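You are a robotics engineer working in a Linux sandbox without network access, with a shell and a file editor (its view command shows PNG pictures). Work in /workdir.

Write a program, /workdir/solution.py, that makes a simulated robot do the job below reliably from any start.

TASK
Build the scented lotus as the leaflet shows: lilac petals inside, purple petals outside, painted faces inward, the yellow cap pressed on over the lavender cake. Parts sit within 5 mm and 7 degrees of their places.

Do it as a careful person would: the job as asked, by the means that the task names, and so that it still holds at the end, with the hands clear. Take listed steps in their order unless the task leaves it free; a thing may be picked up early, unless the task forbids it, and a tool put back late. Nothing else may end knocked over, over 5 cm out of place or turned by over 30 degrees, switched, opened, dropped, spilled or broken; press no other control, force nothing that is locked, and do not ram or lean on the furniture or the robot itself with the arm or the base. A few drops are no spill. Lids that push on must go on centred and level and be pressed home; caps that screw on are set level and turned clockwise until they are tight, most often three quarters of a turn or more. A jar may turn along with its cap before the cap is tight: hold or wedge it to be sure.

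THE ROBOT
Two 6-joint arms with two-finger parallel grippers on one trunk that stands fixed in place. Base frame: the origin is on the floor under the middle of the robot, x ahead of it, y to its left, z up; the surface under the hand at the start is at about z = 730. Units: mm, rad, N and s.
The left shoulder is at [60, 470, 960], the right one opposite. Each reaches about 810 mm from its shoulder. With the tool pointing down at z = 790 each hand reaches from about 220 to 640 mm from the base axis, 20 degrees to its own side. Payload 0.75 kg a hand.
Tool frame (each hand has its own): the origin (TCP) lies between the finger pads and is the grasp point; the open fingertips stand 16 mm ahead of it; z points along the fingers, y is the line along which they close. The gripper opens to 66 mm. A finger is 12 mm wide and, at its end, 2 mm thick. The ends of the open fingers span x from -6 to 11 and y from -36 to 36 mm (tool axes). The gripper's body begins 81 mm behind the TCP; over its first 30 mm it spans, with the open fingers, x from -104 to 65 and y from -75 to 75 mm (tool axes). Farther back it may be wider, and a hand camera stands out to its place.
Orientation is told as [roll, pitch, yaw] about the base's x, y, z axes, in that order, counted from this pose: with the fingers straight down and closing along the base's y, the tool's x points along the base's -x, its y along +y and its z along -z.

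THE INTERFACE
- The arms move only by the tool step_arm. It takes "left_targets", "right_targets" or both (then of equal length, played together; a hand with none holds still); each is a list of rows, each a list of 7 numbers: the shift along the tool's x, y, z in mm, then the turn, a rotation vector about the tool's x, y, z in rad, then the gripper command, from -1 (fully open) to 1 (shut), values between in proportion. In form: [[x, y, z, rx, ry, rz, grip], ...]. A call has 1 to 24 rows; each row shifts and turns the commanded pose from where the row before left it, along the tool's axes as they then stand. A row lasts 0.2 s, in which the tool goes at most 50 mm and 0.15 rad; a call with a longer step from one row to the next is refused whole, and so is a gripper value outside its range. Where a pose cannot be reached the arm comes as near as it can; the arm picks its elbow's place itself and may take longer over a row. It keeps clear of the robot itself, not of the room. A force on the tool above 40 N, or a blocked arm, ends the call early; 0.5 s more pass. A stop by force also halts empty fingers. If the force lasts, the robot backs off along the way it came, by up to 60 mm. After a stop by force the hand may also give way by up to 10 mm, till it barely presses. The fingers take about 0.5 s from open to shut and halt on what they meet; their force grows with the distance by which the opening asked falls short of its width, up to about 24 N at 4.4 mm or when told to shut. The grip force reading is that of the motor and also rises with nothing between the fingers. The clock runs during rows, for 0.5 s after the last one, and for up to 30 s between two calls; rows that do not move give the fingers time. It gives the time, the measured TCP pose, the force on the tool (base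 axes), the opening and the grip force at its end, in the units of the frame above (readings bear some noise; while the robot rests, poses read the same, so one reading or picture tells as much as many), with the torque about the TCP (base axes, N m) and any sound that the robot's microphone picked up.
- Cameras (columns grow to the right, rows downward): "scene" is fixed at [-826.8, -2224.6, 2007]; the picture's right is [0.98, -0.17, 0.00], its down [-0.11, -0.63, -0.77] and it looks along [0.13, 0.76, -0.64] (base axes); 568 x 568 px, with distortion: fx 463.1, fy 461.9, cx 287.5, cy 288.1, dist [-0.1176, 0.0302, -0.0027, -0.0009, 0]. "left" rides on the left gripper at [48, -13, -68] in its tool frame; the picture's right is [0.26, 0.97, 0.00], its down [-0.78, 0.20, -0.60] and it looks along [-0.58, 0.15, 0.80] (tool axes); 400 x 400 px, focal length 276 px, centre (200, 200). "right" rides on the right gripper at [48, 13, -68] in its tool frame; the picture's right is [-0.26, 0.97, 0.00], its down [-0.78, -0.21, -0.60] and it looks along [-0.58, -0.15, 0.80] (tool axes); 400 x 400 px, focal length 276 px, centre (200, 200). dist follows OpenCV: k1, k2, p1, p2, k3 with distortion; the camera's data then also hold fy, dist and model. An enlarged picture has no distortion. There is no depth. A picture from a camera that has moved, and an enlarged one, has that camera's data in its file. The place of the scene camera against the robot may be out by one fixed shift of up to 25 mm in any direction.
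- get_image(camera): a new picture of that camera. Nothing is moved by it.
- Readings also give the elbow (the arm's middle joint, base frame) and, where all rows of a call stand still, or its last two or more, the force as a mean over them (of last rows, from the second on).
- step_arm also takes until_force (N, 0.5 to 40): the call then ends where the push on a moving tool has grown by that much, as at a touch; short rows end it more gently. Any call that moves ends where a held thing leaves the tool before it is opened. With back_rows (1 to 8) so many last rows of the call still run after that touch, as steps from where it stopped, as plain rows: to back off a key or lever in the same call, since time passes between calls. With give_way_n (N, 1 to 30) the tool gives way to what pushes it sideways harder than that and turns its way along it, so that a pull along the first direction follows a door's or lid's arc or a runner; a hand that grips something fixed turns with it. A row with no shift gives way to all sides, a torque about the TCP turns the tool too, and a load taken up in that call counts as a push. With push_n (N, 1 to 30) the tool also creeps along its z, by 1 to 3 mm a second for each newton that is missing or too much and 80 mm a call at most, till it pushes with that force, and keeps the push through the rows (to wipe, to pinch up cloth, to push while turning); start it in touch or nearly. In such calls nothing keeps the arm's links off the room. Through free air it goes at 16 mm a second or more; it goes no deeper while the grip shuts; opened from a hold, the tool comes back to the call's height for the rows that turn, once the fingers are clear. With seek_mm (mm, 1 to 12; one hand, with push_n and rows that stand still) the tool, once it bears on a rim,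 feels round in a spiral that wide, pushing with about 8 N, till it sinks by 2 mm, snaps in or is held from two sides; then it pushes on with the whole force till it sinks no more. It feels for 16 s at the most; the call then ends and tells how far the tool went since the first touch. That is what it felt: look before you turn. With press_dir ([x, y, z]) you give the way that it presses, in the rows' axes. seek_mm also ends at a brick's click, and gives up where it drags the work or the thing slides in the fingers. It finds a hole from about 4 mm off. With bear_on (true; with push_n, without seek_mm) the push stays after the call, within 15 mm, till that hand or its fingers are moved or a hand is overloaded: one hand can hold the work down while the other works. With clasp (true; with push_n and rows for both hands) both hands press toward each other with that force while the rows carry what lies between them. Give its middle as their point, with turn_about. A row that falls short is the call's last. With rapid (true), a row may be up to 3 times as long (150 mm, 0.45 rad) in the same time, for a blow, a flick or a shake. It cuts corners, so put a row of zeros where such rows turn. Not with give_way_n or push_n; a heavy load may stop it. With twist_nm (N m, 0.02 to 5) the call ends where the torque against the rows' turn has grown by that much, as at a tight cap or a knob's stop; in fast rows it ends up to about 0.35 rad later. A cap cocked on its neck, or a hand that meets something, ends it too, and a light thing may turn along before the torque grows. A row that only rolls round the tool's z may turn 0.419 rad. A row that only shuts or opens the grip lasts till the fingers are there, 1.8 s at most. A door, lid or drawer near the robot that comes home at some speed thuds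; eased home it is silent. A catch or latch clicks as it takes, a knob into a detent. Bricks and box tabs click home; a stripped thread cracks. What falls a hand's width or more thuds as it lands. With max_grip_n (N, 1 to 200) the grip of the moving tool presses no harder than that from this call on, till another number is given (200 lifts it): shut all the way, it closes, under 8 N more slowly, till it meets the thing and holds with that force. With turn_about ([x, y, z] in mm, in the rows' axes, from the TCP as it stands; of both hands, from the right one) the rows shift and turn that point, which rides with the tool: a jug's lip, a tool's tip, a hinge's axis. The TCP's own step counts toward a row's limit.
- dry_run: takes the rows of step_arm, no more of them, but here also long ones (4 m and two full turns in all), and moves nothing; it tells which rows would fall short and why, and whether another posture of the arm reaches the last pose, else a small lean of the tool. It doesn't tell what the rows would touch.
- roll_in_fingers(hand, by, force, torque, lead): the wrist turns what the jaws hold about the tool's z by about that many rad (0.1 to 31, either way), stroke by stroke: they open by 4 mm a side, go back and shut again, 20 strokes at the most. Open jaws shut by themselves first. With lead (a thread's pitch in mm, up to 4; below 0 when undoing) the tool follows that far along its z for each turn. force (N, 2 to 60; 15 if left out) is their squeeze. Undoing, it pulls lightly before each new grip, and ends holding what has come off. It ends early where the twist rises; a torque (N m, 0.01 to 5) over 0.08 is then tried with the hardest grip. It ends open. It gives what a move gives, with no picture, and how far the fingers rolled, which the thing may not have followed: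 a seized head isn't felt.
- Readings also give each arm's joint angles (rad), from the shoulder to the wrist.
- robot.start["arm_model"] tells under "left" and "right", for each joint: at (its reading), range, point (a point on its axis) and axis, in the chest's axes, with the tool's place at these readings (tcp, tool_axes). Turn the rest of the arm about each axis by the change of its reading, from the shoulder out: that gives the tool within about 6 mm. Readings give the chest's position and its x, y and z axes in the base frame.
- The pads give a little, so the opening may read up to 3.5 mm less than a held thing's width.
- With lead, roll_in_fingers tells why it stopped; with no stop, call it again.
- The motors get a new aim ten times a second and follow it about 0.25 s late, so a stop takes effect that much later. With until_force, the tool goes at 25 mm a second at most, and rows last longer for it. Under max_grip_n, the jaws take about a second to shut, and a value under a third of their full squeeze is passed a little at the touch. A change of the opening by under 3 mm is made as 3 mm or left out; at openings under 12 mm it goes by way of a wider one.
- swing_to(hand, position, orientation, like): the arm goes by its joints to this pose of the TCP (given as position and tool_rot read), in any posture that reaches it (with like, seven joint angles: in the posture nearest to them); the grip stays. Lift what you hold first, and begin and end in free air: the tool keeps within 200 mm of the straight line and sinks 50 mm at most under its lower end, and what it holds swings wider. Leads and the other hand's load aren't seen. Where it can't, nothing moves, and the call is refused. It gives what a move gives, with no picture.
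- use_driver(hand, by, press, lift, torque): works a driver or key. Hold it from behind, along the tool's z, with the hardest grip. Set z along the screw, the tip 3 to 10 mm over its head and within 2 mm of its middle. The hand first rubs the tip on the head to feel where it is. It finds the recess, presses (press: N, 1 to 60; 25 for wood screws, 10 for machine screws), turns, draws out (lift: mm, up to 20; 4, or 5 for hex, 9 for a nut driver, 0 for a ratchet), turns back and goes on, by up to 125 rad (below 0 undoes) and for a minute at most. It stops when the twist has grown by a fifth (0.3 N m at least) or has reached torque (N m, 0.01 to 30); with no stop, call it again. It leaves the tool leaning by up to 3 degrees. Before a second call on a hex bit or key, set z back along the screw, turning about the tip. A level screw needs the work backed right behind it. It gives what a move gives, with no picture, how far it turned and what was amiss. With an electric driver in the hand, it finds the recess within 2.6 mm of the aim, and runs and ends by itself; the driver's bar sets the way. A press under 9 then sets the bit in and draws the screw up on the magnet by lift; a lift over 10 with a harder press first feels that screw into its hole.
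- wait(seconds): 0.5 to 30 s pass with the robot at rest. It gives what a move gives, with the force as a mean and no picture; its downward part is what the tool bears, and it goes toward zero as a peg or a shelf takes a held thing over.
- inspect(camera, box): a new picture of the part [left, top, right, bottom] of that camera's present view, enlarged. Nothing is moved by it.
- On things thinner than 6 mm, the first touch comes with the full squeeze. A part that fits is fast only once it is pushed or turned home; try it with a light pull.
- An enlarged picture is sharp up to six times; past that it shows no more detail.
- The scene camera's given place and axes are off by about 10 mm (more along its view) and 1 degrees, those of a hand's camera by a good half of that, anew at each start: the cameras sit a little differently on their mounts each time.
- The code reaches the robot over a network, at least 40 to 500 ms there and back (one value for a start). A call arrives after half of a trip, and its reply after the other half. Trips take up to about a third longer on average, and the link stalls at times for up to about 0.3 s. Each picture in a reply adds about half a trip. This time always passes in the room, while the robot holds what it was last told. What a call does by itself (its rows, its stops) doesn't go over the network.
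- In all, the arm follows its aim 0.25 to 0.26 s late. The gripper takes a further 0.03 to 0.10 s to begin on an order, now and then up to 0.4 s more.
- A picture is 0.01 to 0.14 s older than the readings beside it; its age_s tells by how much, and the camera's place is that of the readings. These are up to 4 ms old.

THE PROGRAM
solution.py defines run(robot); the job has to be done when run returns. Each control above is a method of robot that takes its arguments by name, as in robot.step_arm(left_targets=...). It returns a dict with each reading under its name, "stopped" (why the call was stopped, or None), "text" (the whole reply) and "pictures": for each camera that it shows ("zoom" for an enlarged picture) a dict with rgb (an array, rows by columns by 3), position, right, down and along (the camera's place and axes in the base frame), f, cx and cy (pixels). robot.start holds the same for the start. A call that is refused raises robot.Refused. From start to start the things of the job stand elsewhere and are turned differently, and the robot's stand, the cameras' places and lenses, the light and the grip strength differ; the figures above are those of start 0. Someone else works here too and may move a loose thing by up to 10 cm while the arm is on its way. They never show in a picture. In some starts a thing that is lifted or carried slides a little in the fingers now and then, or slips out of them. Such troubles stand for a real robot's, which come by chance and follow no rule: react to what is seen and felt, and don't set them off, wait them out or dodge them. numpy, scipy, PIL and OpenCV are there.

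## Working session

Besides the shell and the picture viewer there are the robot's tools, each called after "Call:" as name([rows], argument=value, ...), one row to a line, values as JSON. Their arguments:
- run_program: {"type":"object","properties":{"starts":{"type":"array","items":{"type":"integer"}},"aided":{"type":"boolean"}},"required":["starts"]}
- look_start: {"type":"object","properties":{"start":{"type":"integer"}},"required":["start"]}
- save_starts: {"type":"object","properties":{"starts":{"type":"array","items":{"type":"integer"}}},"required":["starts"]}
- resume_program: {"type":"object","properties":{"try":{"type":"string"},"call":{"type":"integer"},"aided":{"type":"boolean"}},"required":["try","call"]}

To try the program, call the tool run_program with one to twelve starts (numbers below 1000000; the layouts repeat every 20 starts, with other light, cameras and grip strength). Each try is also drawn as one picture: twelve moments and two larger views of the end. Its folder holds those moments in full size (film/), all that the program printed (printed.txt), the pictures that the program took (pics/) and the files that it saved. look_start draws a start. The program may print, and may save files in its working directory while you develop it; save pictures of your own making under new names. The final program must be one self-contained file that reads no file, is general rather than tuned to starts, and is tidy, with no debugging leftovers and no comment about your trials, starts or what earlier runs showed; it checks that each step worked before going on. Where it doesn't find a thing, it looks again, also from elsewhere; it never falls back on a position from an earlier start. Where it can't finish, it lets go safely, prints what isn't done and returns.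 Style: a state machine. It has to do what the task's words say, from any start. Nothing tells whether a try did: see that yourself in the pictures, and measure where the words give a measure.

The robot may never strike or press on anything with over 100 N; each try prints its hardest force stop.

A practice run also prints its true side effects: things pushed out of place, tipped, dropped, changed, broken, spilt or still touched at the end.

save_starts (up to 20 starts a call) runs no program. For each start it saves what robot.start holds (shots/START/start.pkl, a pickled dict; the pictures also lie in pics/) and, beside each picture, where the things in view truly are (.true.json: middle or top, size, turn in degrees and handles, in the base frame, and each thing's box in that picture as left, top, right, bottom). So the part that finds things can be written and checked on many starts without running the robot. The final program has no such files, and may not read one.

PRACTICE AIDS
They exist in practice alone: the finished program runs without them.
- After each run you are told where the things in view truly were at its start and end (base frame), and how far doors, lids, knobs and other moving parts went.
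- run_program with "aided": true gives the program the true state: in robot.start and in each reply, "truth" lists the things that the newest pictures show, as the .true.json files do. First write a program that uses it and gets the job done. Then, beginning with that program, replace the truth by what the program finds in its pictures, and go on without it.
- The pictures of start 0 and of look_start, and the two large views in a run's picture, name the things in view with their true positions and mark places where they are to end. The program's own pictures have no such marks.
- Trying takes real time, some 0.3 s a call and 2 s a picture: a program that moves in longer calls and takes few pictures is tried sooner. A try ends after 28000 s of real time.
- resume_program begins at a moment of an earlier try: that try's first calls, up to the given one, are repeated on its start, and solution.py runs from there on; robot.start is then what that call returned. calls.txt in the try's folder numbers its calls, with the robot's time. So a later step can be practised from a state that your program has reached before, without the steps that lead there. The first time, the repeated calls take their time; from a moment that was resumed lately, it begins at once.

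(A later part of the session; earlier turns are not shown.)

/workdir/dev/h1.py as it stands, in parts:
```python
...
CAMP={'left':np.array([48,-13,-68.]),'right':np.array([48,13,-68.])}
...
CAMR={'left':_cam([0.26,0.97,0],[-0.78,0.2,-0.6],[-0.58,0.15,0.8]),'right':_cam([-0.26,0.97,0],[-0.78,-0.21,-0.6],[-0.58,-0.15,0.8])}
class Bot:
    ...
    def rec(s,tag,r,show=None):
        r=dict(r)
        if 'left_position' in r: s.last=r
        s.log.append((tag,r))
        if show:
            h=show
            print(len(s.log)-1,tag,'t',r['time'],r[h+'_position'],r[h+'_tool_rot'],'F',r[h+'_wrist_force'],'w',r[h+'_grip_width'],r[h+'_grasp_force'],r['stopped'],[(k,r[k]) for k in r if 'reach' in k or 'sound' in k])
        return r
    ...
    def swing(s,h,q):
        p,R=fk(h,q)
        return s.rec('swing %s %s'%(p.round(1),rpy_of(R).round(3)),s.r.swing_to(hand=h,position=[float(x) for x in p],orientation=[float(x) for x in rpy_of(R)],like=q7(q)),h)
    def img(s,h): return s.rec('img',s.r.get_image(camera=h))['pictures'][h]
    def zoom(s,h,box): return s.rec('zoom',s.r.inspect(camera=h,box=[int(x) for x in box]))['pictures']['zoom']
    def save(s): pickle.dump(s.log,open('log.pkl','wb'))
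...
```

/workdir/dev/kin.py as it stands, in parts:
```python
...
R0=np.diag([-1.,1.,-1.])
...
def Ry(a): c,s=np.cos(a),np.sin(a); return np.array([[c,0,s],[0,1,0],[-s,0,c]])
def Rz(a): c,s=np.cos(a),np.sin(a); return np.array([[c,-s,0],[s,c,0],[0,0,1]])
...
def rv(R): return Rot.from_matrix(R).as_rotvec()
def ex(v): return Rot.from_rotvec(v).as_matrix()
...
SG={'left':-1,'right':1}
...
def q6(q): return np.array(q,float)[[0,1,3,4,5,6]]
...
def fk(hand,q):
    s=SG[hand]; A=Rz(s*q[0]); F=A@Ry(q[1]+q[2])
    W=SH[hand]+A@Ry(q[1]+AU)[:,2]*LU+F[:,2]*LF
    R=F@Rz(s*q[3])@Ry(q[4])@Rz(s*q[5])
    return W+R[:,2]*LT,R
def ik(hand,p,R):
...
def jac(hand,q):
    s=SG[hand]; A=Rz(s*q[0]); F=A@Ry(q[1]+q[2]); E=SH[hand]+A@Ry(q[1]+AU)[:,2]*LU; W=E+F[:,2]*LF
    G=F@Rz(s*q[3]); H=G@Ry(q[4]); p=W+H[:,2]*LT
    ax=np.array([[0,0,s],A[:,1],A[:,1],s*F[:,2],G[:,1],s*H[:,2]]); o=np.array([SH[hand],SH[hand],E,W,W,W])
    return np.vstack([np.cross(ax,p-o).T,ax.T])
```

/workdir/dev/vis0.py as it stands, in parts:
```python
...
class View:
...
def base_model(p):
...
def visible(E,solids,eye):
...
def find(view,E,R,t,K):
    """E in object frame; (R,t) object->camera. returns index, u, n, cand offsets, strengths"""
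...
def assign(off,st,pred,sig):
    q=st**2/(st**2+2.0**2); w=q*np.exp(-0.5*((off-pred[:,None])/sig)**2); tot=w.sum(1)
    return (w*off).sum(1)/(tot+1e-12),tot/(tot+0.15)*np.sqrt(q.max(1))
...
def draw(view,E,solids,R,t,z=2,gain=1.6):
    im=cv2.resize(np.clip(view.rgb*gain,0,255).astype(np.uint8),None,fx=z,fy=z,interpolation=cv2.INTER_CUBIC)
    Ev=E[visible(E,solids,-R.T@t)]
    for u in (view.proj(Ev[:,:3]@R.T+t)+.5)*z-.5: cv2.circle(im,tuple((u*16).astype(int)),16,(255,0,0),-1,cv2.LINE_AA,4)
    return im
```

View /workdir/tmp/m.png

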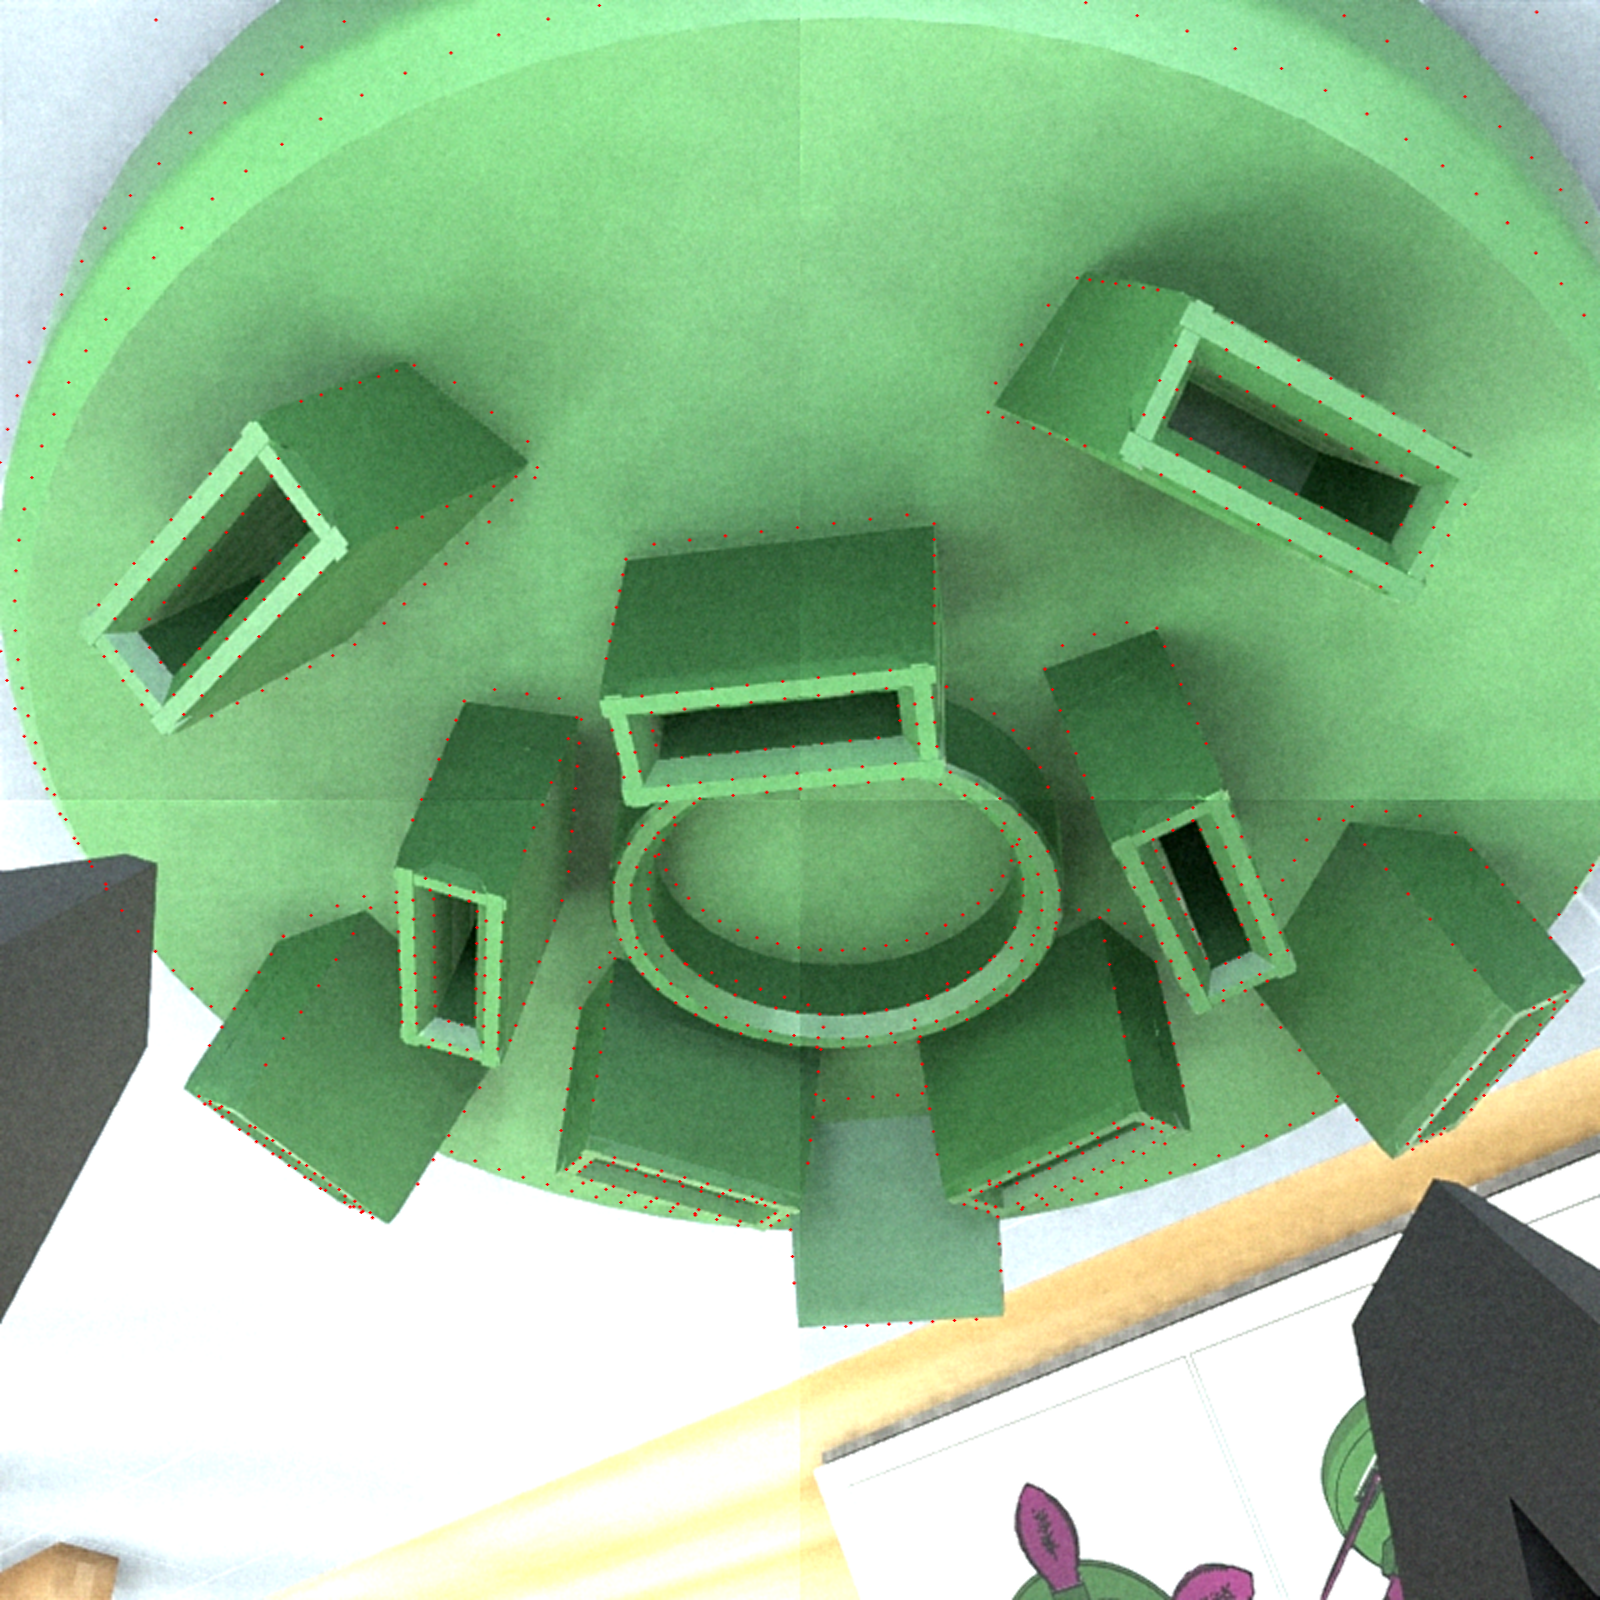

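```bash
cd /workdir; cat > tmp/fit2.py <<'E'
import sys; sys.path.insert(0,'/workdir/dev')
from vis0 import *
import pickle,time
np.set_printoptions(linewidth=200,suppress=True,precision=2)
VP=pickle.load(open('/workdir/tmp/V.pkl','rb')); V=[View(P) for P in VP]; W=[View(P['base']) for P in VP]
B=np.array([465,30,739.])
p,T=pickle.load(open('/workdir/tmp/fit.pkl','rb'))
dz=p['zi']-49
for k in ('zi','zo','zd','zr','zc'): p[k]-=dz
T=[(R,t+R@[0,0,dz]) for R,t in T]
p['W3']=14.2;p['D3']=5.4
def score(p,views=V):
    E,S=base_model(p); tot=0
    for v,(R,t) in zip(views,T):
        m=find(v,E[visible(E,S,-R.T@t)],R,t,3); i,u,n,off,st=m
        tot+=(st**2/(st**2+9)*np.exp(-.5*(off/1.0)**2)).max(1).sum()
    return tot
def scan(k,rng,step,views=V):
    xs=p[k]+np.arange(-rng,rng+1e-6,step); sc=np.array([score({**p,k:x},views) for x in xs]); p[k]=xs[sc.argmax()]
    print(k,round(p[k],2),(sc-sc.min()).round().astype(int))
def joint(sigs):
  global T
  keys=[k for k in p if k!='zi']
  for sig in sigs:
    E,S=base_model(p); J0=[]
    for k in keys: pp=dict(p); pp[k]+=0.01; J0.append((base_model(pp)[0][:,:3]-E[:,:3])/0.01)
    J0=np.stack(J0,2); nk=len(keys); N=nk+6*len(V); H=np.eye(N)*1; b=np.zeros(N); rr=[]
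    for a,(R,t) in enumerate(T):
      for v in (V[a],W[a]):
        vi=np.nonzero(visible(E,S,-R.T@t))[0]; s=max(.7,sig*v.f/np.linalg.norm(t))
        i,u,n,off,st=find(v,E[vi],R,t,int(2.5*s+2)); i=vi[i]; X=E[i,:3]@R.T; Y=X+t
        G=np.c_[n,-(n*Y[:,:2]).sum(1)/Y[:,2]]*(v.f/Y[:,2:])
        J=np.zeros((len(i),N)); J[:,:nk]=np.einsum('ni,nik->nk',G@R,J0[i]); J[:,nk+6*a:nk+6*a+6]=np.c_[G,np.cross(X,G)]
        y,w=assign(off,st,np.zeros(len(i)),s); H+=J.T@(J*w[:,None]); b+=J.T@(w*y); rr.append((w.mean(),np.sqrt((w*y*y).sum()/w.sum())))
    x=np.linalg.solve(H,b)*1.5
    for k,d in zip(keys,x): p[k]+=d
    T=[(ex(x[nk+6*a+3:nk+6*a+6])@R,t+x[nk+6*a:nk+6*a+3]) for a,(R,t) in enumerate(T)]
  print(sig,np.mean(rr,0),{k:round(float(v),2) for k,v in p.items()})
scan('zd',5,.4); scan('ti',4,.5); scan('to',4,.5)
joint([.6,.5,.5,.4,.4,.4,.3,.3])
scan('zd',3,.3); scan('zc',5,.5); scan('Rt',5,.4); scan('zb',8,.5,W); scan('r3',2,.2);scan('D3',1,.1);scan('W3',1,.1)
joint([.6,.5,.5,.4,.4,.4,.3,.3,.3,.3,.2,.2,.2])
E,S=base_model(p)
for v,(R,t) in zip(V,T): print((B-R.T@t-v.pos),np.degrees(rv(R.T@v.C.T)))
pickle.dump((p,T),open('/workdir/tmp/fit2.pkl','wb'))
cv2.imwrite('/workdir/tmp/m.png',draw(V[9],E,S,*T[9])[:,:,::-1])
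E
time python3 tmp/fit2.py
```

```text
zd 23.21 [  3   0   9  18  21  24  30  45  69  98 119 157 249 370 435 418 345 261 275 393 262 131  85  66  47  34]
ti 11.64 [  0  82 164 248 316 385 441 519 558 517 453 444 416 361 299 219 132]
to 30.43 [475 588 706 689 703 698 670 665 646 594 537 457 370 275 179  81   0]
0.3 [0.72 0.45] {'ri': 41.81, 'zi': 49.0, 'ti': 12.03, 'ro': 76.95, 'zo': 46.44, 'to': 32.03, 'W0': 14.45, 'D0': 5.52, 'W1': 12.81, 'D1': 3.78, 'W2': 11.22, 'D2': 2.31, 'c': 2.06, 'W3': 14.89, 'D3': 5.87, 'zd': 24.67, 'zr': 34.59, 'r0': 25.29, 'r1': 23.27, 'r2': 21.29, 'cr': 2.13, 'r3': 25.55, 'zc': 19.31, 'Rt': 88.18, 'zb': -4.55}
zd 24.67 [   0   49   87  106  124  145  196  319  579 1005 1296  970  550  326  229  192  158  133  123  115  119]
zc 19.31 [  0   5  15  21  17  16  24  41  91 227 336 237  78  14   6   4   6   3   2   4   1]
Rt 87.98 [  9   7   7   6   8   9   4   2   0   6  21 114 351 308 117  80  86  96  75  44  40  46  51  47  46  49]
zb 3.45 [ 1  1  1  1  0  1  1  1  1  1  1  1  1  1  1  1  0  0  0  1  1  2  2  3  3  3  4  4  5  7  8  9 11]
r3 25.55 [10  9  5  2  2  1  1  2 13 38 48 31  8  2  1  1  1  2  2  1  0]
D3 5.87 [  31   65  106  156  224  324  475  697  967 1217 1329 1201  945  676  456  300  194  123   75   34    0]
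W3 14.89 [   0    1    5   25   70  163  328  579  860 1109 1204 1076  816  543  299  143   58   20   10    4    6]
0.2 [0.71 0.41] {'ri': 41.81, 'zi': 49.0, 'ti': 12.02, 'ro': 76.95, 'zo': 46.42, 'to': 32.04, 'W0': 14.44, 'D0': 5.52, 'W1': 12.81, 'D1': 3.79, 'W2': 11.25, 'D2': 2.31, 'c': 2.05, 'W3': 14.89, 'D3': 5.87, 'zd': 24.67, 'zr': 34.6, 'r0': 25.28, 'r1': 23.27, 'r2': 21.29, 'cr': 2.14, 'r3': 25.54, 'zc': 19.34, 'Rt': 88.18, 'zb': 4.25}
[-4.86 -2.99 -6.34] [-0.61 -3.12 -1.68]
[-6.64 -4.44 -5.77] [-0.31 -3.13 -1.6 ]
[-6.85 -5.11 -5.44] [-0.22 -2.99 -1.51]
[-1.98 -3.35 -4.22] [-0.74 -2.75 -1.87]
[-1.16 -4.57 -2.8 ] [-0.52 -2.55 -1.63]
[-1.8  -6.56 -1.59] [-0.32 -2.3  -1.53]
[-2.15 -7.05 -1.73] [-0.47 -1.64 -2.49]
[-2.74 -7.59 -1.23] [-0.44 -1.69 -2.23]
[-4.05 -8.05 -1.06] [-0.05 -2.33 -1.56]
[-3.01 -3.33 -4.22] [-0.7  -2.97 -2.03]
[-6.45 -3.86 -5.34] [-0.64 -2.68 -2.44]
real	0m18.550s
user	0m23.058s
sys	0m0.124s
```

View /workdir/tmp/m.png

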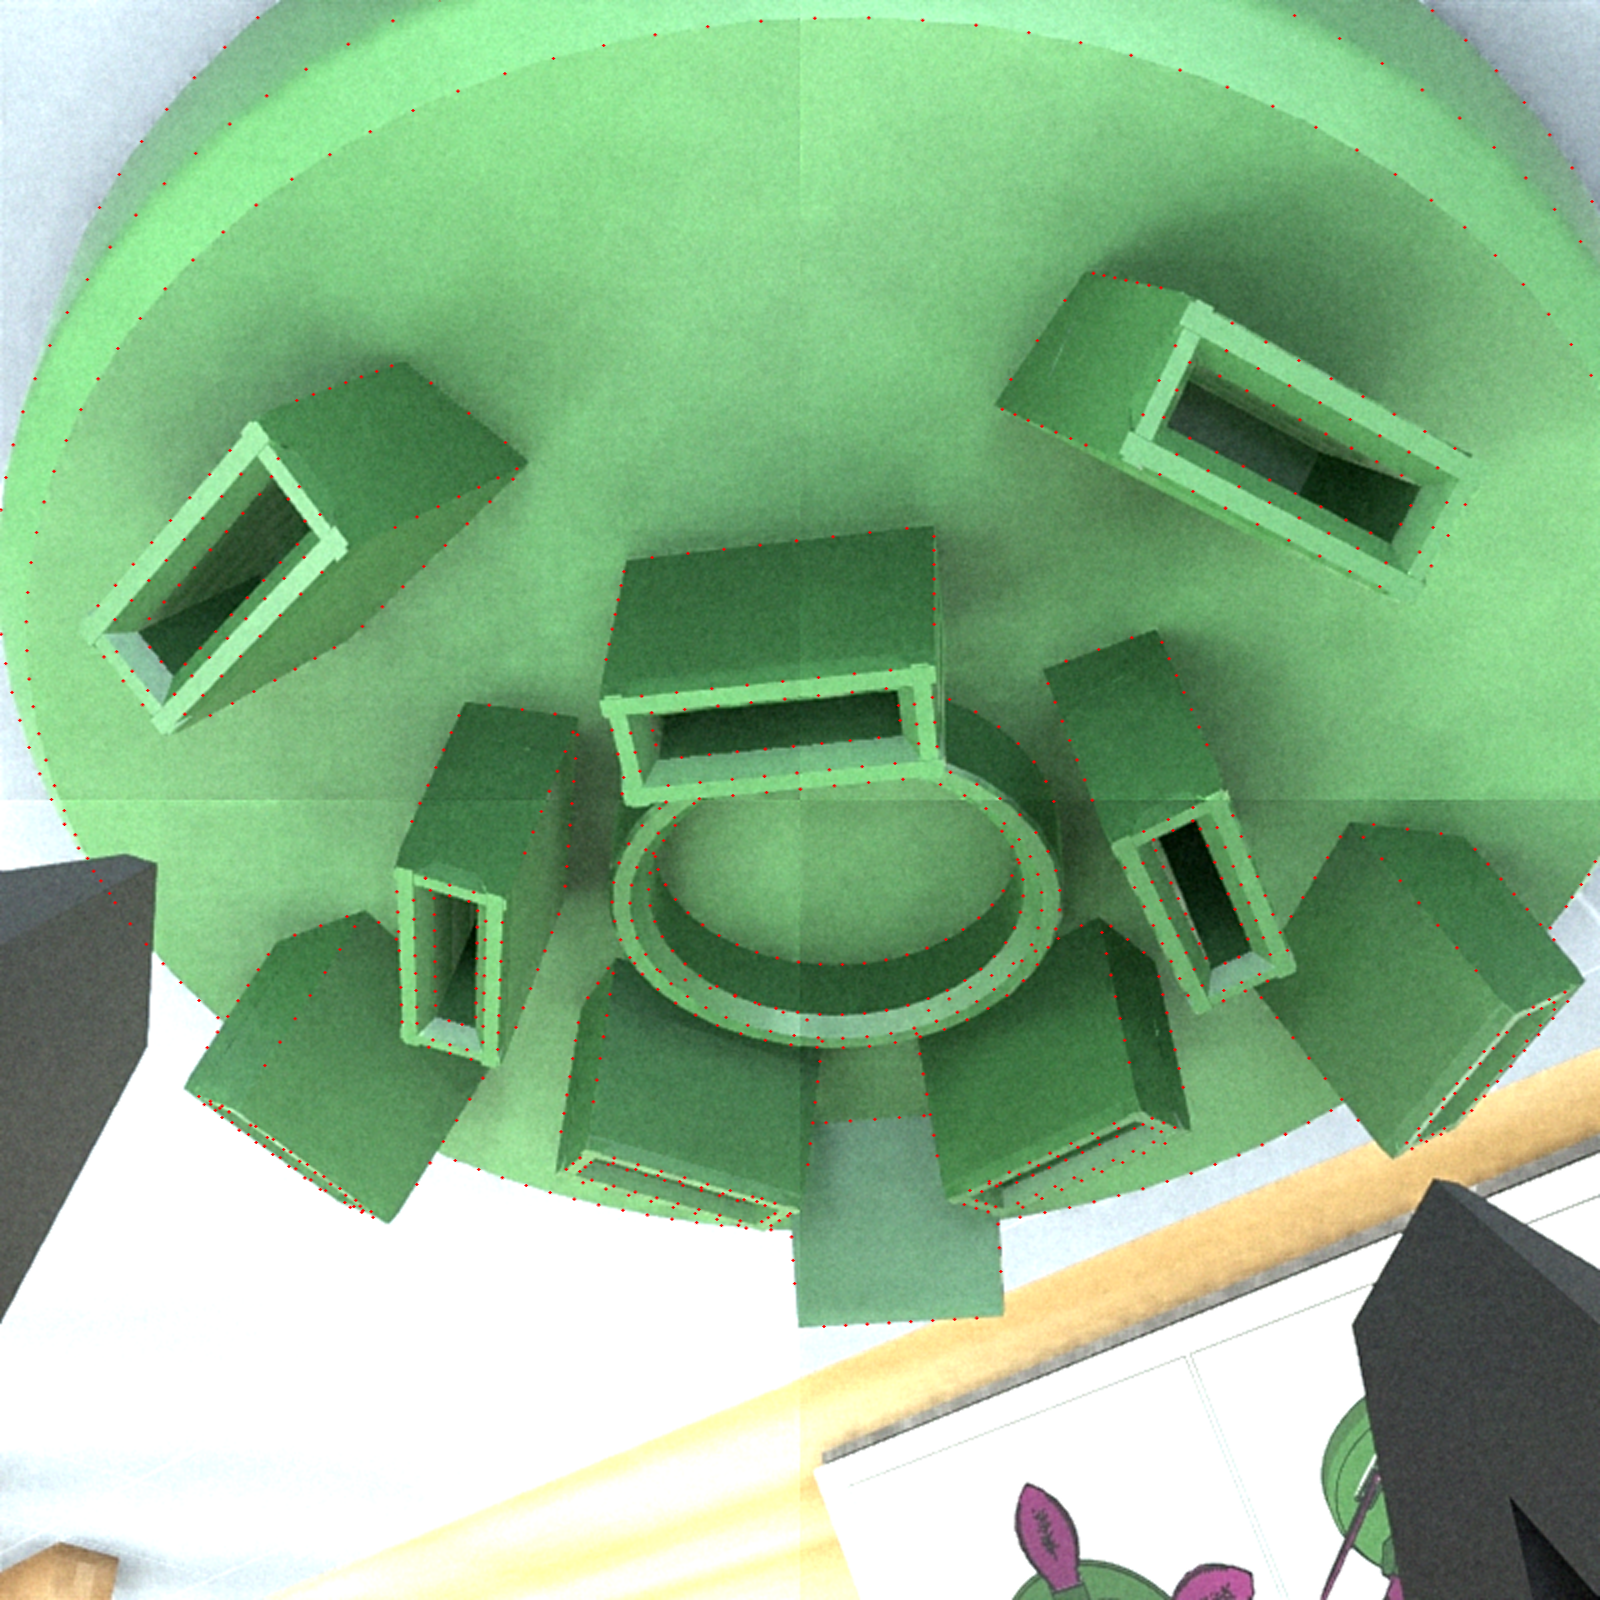

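```bash
cd /workdir; cat > tmp/cal.py <<'E'
import sys; sys.path.insert(0,'/workdir/dev')
from vis0 import *
exec(open('/workdir/dev/h1.py').read())
from scipy.optimize import least_squares
np.set_printoptions(linewidth=200,suppress=True,precision=2)
VP=pickle.load(open('/workdir/tmp/V.pkl','rb')); V=[View(P) for P in VP]
p,T=pickle.load(open('/workdir/tmp/fit2.pkl','rb')); B=np.array([465,30,738.6]); h='left'
for v,P in zip(V,VP):
    pp,R=fk(h,q6(P['q'])); print(q6(P['q']),R.T@(v.pos-pp),np.degrees(rv(R.T@v.C)))
def res(x,show=False):
    r=[]
    for P,(R,t) in zip(VP,T):
        q=q6(P['q']); pp,Rt=fk(h,q+x[:6]); c=pp+Rt@(CAMP[h]+x[6:9]); C=Rt@ex(x[9:12])@CAMR[h]
        r.append(np.r_[(B-R.T@t)-c,np.degrees(rv(R.T@C.T))*5])
    if show: print(np.array(r)/[1,1,1,5,5,5])
    return np.r_[np.ravel(r),x[:6]/0.03,x[6:9]/3,x[9:12]/0.01]
s=least_squares(res,np.zeros(12)); res(s.x,True); print(np.degrees(s.x[:6]),s.x[6:9],np.degrees(s.x[9:]))
E
python3 tmp/cal.py; python3 - <<'E'
import pickle,cv2,numpy as np
ims=[]
for h in ('left','right'):
    acc=[]
    for s in range(20):
        a=pickle.load(open(f'/workdir/shots/{s}/start.pkl','rb'))['pictures'][h]['rgb']
        acc.append((cv2.GaussianBlur(a,(0,0),1).max(2)<75).astype(float))
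    ims.append(cv2.resize(np.mean(acc,0)*255,None,fx=2,fy=2))
cv2.imwrite('/workdir/tmp/m.png',np.hstack(ims))
E
```

```text
[0.84 0.57 1.28 0.02 1.1  0.29] [ 47.63 -12.6  -67.54] [-31.15 -24.11  72.51]
[ 0.87  0.62  1.18 -0.01  1.14  1.11] [ 47.82 -12.67 -68.05] [-31.03 -23.97  72.4 ]
[ 0.87  0.72  0.97 -0.    1.29  1.45] [ 47.16 -12.66 -67.63] [-31.15 -23.99  72.41]
[ 0.81  0.53  1.42  0.02  0.95 -0.66] [ 47.65 -12.71 -68.34] [-31.23 -24.18  72.32]
[ 0.75  0.56  1.29  0.07  1.04 -1.52] [ 47.16 -12.48 -68.59] [-31.29 -24.07  72.4 ]
[ 0.77  0.75  0.93  0.03  1.31 -2.06] [ 47.68 -13.21 -67.66] [-31.21 -24.08  72.37]
[ 0.99  0.76  0.97 -0.37  1.31 -1.6 ] [ 47.77 -12.77 -67.92] [-31.28 -24.02  72.33]
[ 0.96  0.82  0.91 -0.3   1.31 -2.08] [ 47.81 -12.7  -68.28] [-31.32 -23.94  72.44]
[ 0.83  0.83  0.82 -0.03  1.35 -2.9 ] [ 47.55 -12.57 -68.84] [-31.21 -23.81  72.47]
[ 0.83  0.4   1.73 -0.    0.6  -0.16] [ 47.6  -13.   -68.22] [-31.18 -24.18  72.33]
[ 0.97  0.5   1.49 -0.27  0.84  0.96] [ 46.98 -12.79 -68.19] [-31.08 -24.16  72.31]
[[-0.51  0.16 -0.58 -0.02 -0.13 -0.14]
 [-1.06 -0.11 -0.3  -0.09  0.01 -0.03]
 [-0.65  0.73 -0.93 -0.09  0.03 -0.09]
 [ 0.38  0.13  0.83 -0.07 -0.05  0.08]
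 [ 0.39  0.28  0.77 -0.09 -0.16  0.04]
 [-0.1   0.96 -0.24  0.04 -0.05 -0.04]
 [-0.1  -0.07 -0.89  0.31  0.18  0.19]
 [ 0.04  0.27 -0.54  0.09  0.14  0.1 ]
 [-0.95  0.37  0.71 -0.18 -0.19 -0.06]
 [ 0.29 -0.74  0.73  0.03 -0.21  0.15]
 [-0.1  -0.87 -0.39  0.07 -0.12  0.15]]
[ 1.08 -0.86  1.67 -1.71 -2.82 -0.04] [0.72 0.39 4.32] [ 0.04 -0.43 -0.01][ WARN:0@0.218] global loadsave.cpp:1063 imwrite_ Unsupported depth image for selected encoder is fallbacked to CV_8U.
```

View /workdir/tmp/m.png

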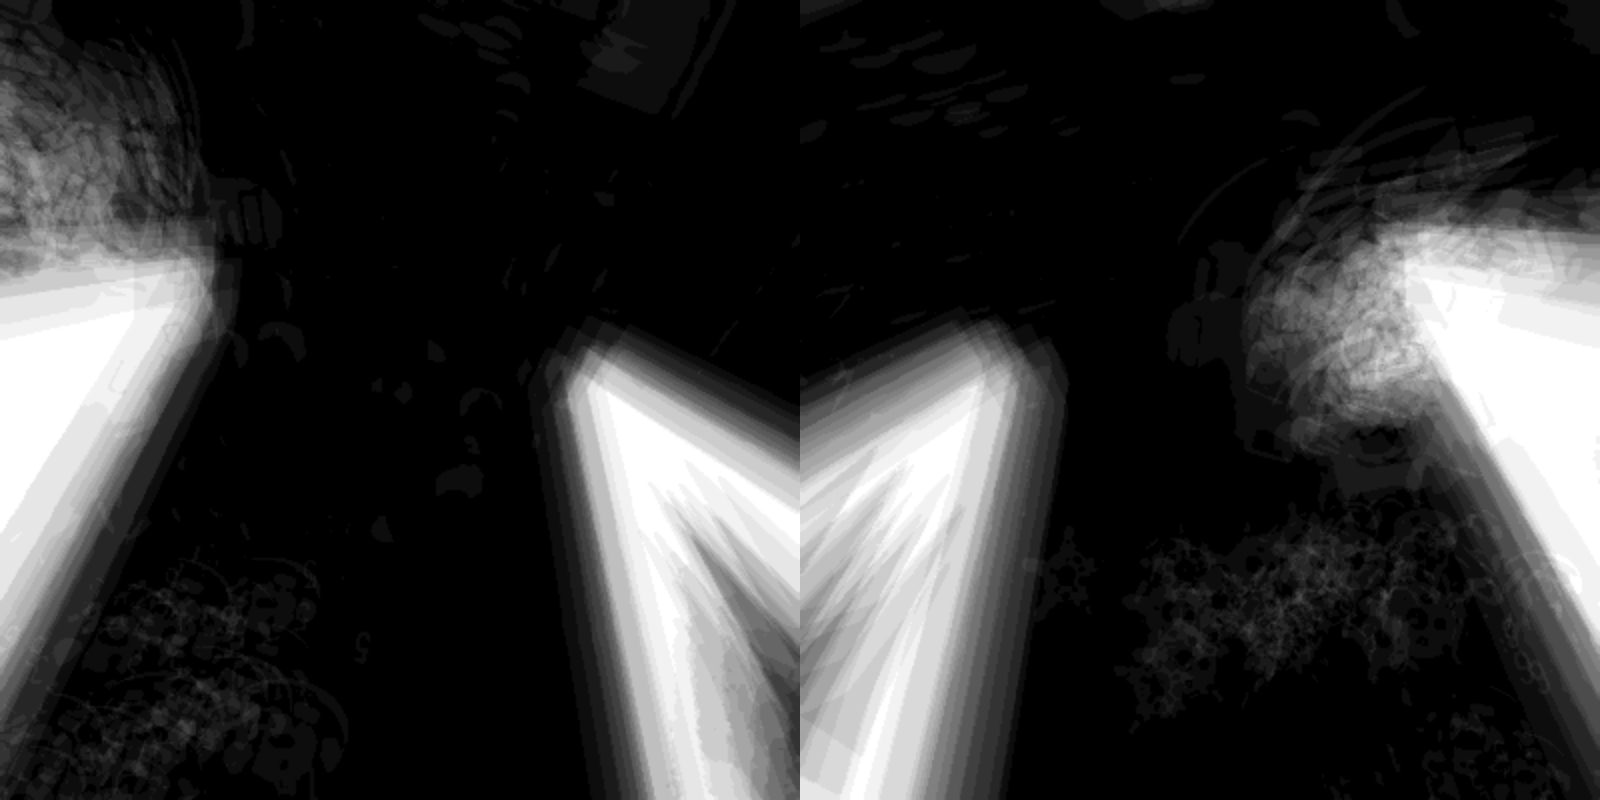

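```bash
cd /workdir/dev; cat > arm0.py <<'E'
class Arm:
    def __init__(s,b,h):
        s.b=b; s.h=h; s.qc=s.q.copy(); s.grip=-1.; s.bias=np.zeros((2,6)); s.side=np.zeros(6); s.trace=[]
    @property
    def q(s): return s.b.q(s.h)
    def edges(s,q):
        J=jac(s.h,q); z=fk(s.h,q)[1][:,2]; lev=np.cross(z,[0,0,-1])@J[3:]; a=np.sin(q[1]+AU)
        lo=[-2.7,-26.5-27*a-5*lev[1],-16+2.4*lev[2],-6-6*lev[3],-4.3-7.2*lev[4],-3.5]
        hi=[2.9,2.5-9*a-2.5*lev[1],-0.5+4*lev[2],6-4*lev[3],4.5-4*lev[4],4]
        return np.array([lo,hi])/1000+s.bias
    def sync(s,q):
        s.b.swing(s.h,q); s.qc=np.array(q)
    def send(s,cmds,grips=None,**k):
        rows=[]; a=fk(s.h,s.qc)
        for i,q in enumerate(cmds):
            c=fk(s.h,q); rows.append([float(x) for x in np.r_[a[1].T@(c[0]-a[0]),rv(a[1].T@c[1]),s.grip if grips is None else grips[i]]]); a=c
        for i in range(0,len(rows),24):
            r=s.b.rec('rows',s.b.r.step_arm(**{s.h+'_targets':rows[i:i+24]},**k))
            if r['stopped'] or any('reach' in x for x in r): print('STOP',r['stopped'],[r[x] for x in r if 'reach' in x]); break
        s.qc=np.array(cmds[-1]); return r
    def follow(s,path,rest=1,learn=True,**k):
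        q0=s.q; path=[q0]+list(path); lead=s.qc-q0; cmds=[]; side=np.zeros(6)
        for i,(a,c) in enumerate(zip(path,path[1:])):
            d=c-a; e=s.edges(c); tot=path[min(i+4,len(path)-1)]-path[max(0,min(i,len(path)-5))]
            side=np.where(np.abs(tot)>0.0007,np.sign(tot),side)
            lead=np.where(side>0,e[1],np.where(side<0,e[0],np.clip(lead,e[0],e[1])))
            if i==0: cmds.append(a+lead)
            cmds.append(c+lead)
        r=s.send(cmds+[cmds[-1]]*rest,**k)
        q=s.q; e=s.edges(q); goal=path[-1]
        s.trace.append((q0,goal,q,s.qc.copy(),side,e))
        if learn:
            for j in range(6):
                if side[j]==0: continue
                i=int(side[j]>0); moved=(q[j]-q0[j])*side[j]>0.001
                s.bias[i,j]+=(0.4 if moved else 0.7)*(goal[j]-q[j])
        return r
    def joint_move(s,q,speed=1.0,**k):
        q0=s.q; t=np.linspace(0,1,21); P=[fk(s.h,q0+(q-q0)*u) for u in t]
        L=max(max(np.linalg.norm(c[0]-a[0])/38,np.linalg.norm(rv(a[1].T@c[1]))/0.115) for a,c in zip(P,P[1:]))*20/speed
        n=int(L)+1; w=np.r_[0.4,np.ones(n-1),0.5,0.2] if n>1 else np.array([0.6,0.4]); u=np.cumsum(w)/w.sum()
        return s.follow([q0+(q-q0)*x for x in u],**k)
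    def line(s,p,R,step=15,**k):
        q=s.q; p0,Ra=fk(s.h,q); v=rv(R@Ra.T); n=int(max(np.linalg.norm(p-p0)/step,np.linalg.norm(v)/0.1))+1; path=[]
        for i in range(1,n+1):
            q=min(ik(s.h,p0+(p-p0)*i/n,ex(v*i/n)@Ra),key=lambda x:np.abs(x-q).sum()); path.append(q)
        return s.follow(path,**k)
    def set_grip(s,g,n=4,**k):
        s.grip=g; return s.send([s.qc]*n,**k)
E
cat > e5.py <<'E'
def run(robot):
    b=Bot(robot); rng=np.random.default_rng(2); L=Arm(b,'left'); Rr=Arm(b,'right')
    try:
        for A in (L,Rr):
            h=A.h; A.sync(A.q)
            q=ik(h,[430,-SG[h]*90,960],Rz(SG[h]*0.5)@Ry(-0.45)@R0)[0]
            A.joint_move(q)
            for g in (-1,-0.5,0,0.5,0.8,1):
                A.set_grip(g); b.img(h); b.zoom(h,[50,60,350,360] if g<0.2 else [130,100,270,240])
            A.set_grip(-1)
            for t in range(10):
                goal=q+rng.normal(size=6)*0.01
                for it in range(4):
                    d=goal-A.q; d[np.abs(d)<0.0012]=0
                    A.follow([A.q+d*0.5,A.q+d])
            A.joint_move(ik(h,[300,-SG[h]*250,1060],R0)[0])
    finally:
        b.save(); pickle.dump((L.trace,Rr.trace),open('trace.pkl','wb'))
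E
sed -i "s/        if show:/        if show and VERBOSE:/; s/^import pickle/import pickle\nVERBOSE=False/" h1.py
cat kin.py h1.py arm0.py e5.py > ../solution.py
```

```text
(no output)
```

Call:
run_program(starts=[0])

```text
start 0: the program ran to its end; ended at 153 s after 124 calls; force stops 0; side effects: none; picture: runs/007_start0/film.png
truly, at the start (base frame, mm): scent cup middle [455.0, 189.0, 752.0], turned 164.0 degrees; lavender cake middle [514.0, 219.0, 754.0], turned 73.0 degrees; lilac petal middle [308.0, 255.0, 810.0], turned -90.0 degrees; lilac petal middle [368.0, 292.0, 810.0], turned -90.0 degrees; lilac petal middle [428.0, 329.0, 810.0], turned -90.0 degrees; lilac petal middle [488.0, 366.0, 810.0], turned -90.0 degrees; lilac petal middle [548.0, 403.0, 810.0], turned -90.0 degrees; purple petal middle [301.0, -195.0, 825.0], turned -90.0 degrees; purple petal middle [361.0, -232.0, 825.0], turned -90.0 degrees; purple petal middle [421.0, -269.0, 825.0], turned -90.0 degrees; purple petal middle [481.0, -306.0, 825.0], turned -90.0 degrees; purple petal middle [541.0, -343.0, 825.0], turned -90.0 degrees; flower heart cap middle [329.0, -321.0, 754.0], turned -47.0 degrees; lotus base middle [465.0, 30.0, 764.0], turned -90.0 degrees; grey craft board middle [430.0, 30.0, 744.0], turned -90.0 degrees
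truly, at the end (base frame, mm): scent cup middle [455.0, 189.0, 752.0], turned 164.0 degrees; lavender cake middle [514.0, 219.0, 754.0], turned 73.0 degrees; lilac petal middle [308.0, 255.0, 810.0], turned -90.0 degrees; lilac petal middle [368.0, 292.0, 810.0], turned -90.0 degrees; lilac petal middle [548.0, 403.0, 810.0], turned -90.0 degrees; purple petal middle [301.0, -195.0, 825.0], turned -90.0 degrees; purple petal middle [361.0, -232.0, 825.0], turned -90.0 degrees; purple petal middle [421.0, -269.0, 825.0], turned -90.0 degrees; purple petal middle [481.0, -306.0, 825.0], turned -90.0 degrees; purple petal middle [541.0, -343.0, 825.0], turned -90.0 degrees; flower heart cap middle [329.0, -321.0, 754.0], turned -47.0 degrees; lotus base middle [465.0, 30.0, 764.0], turned -90.0 degrees; grey craft board middle [430.0, 30.0, 744.0], turned -90.0 degrees
```

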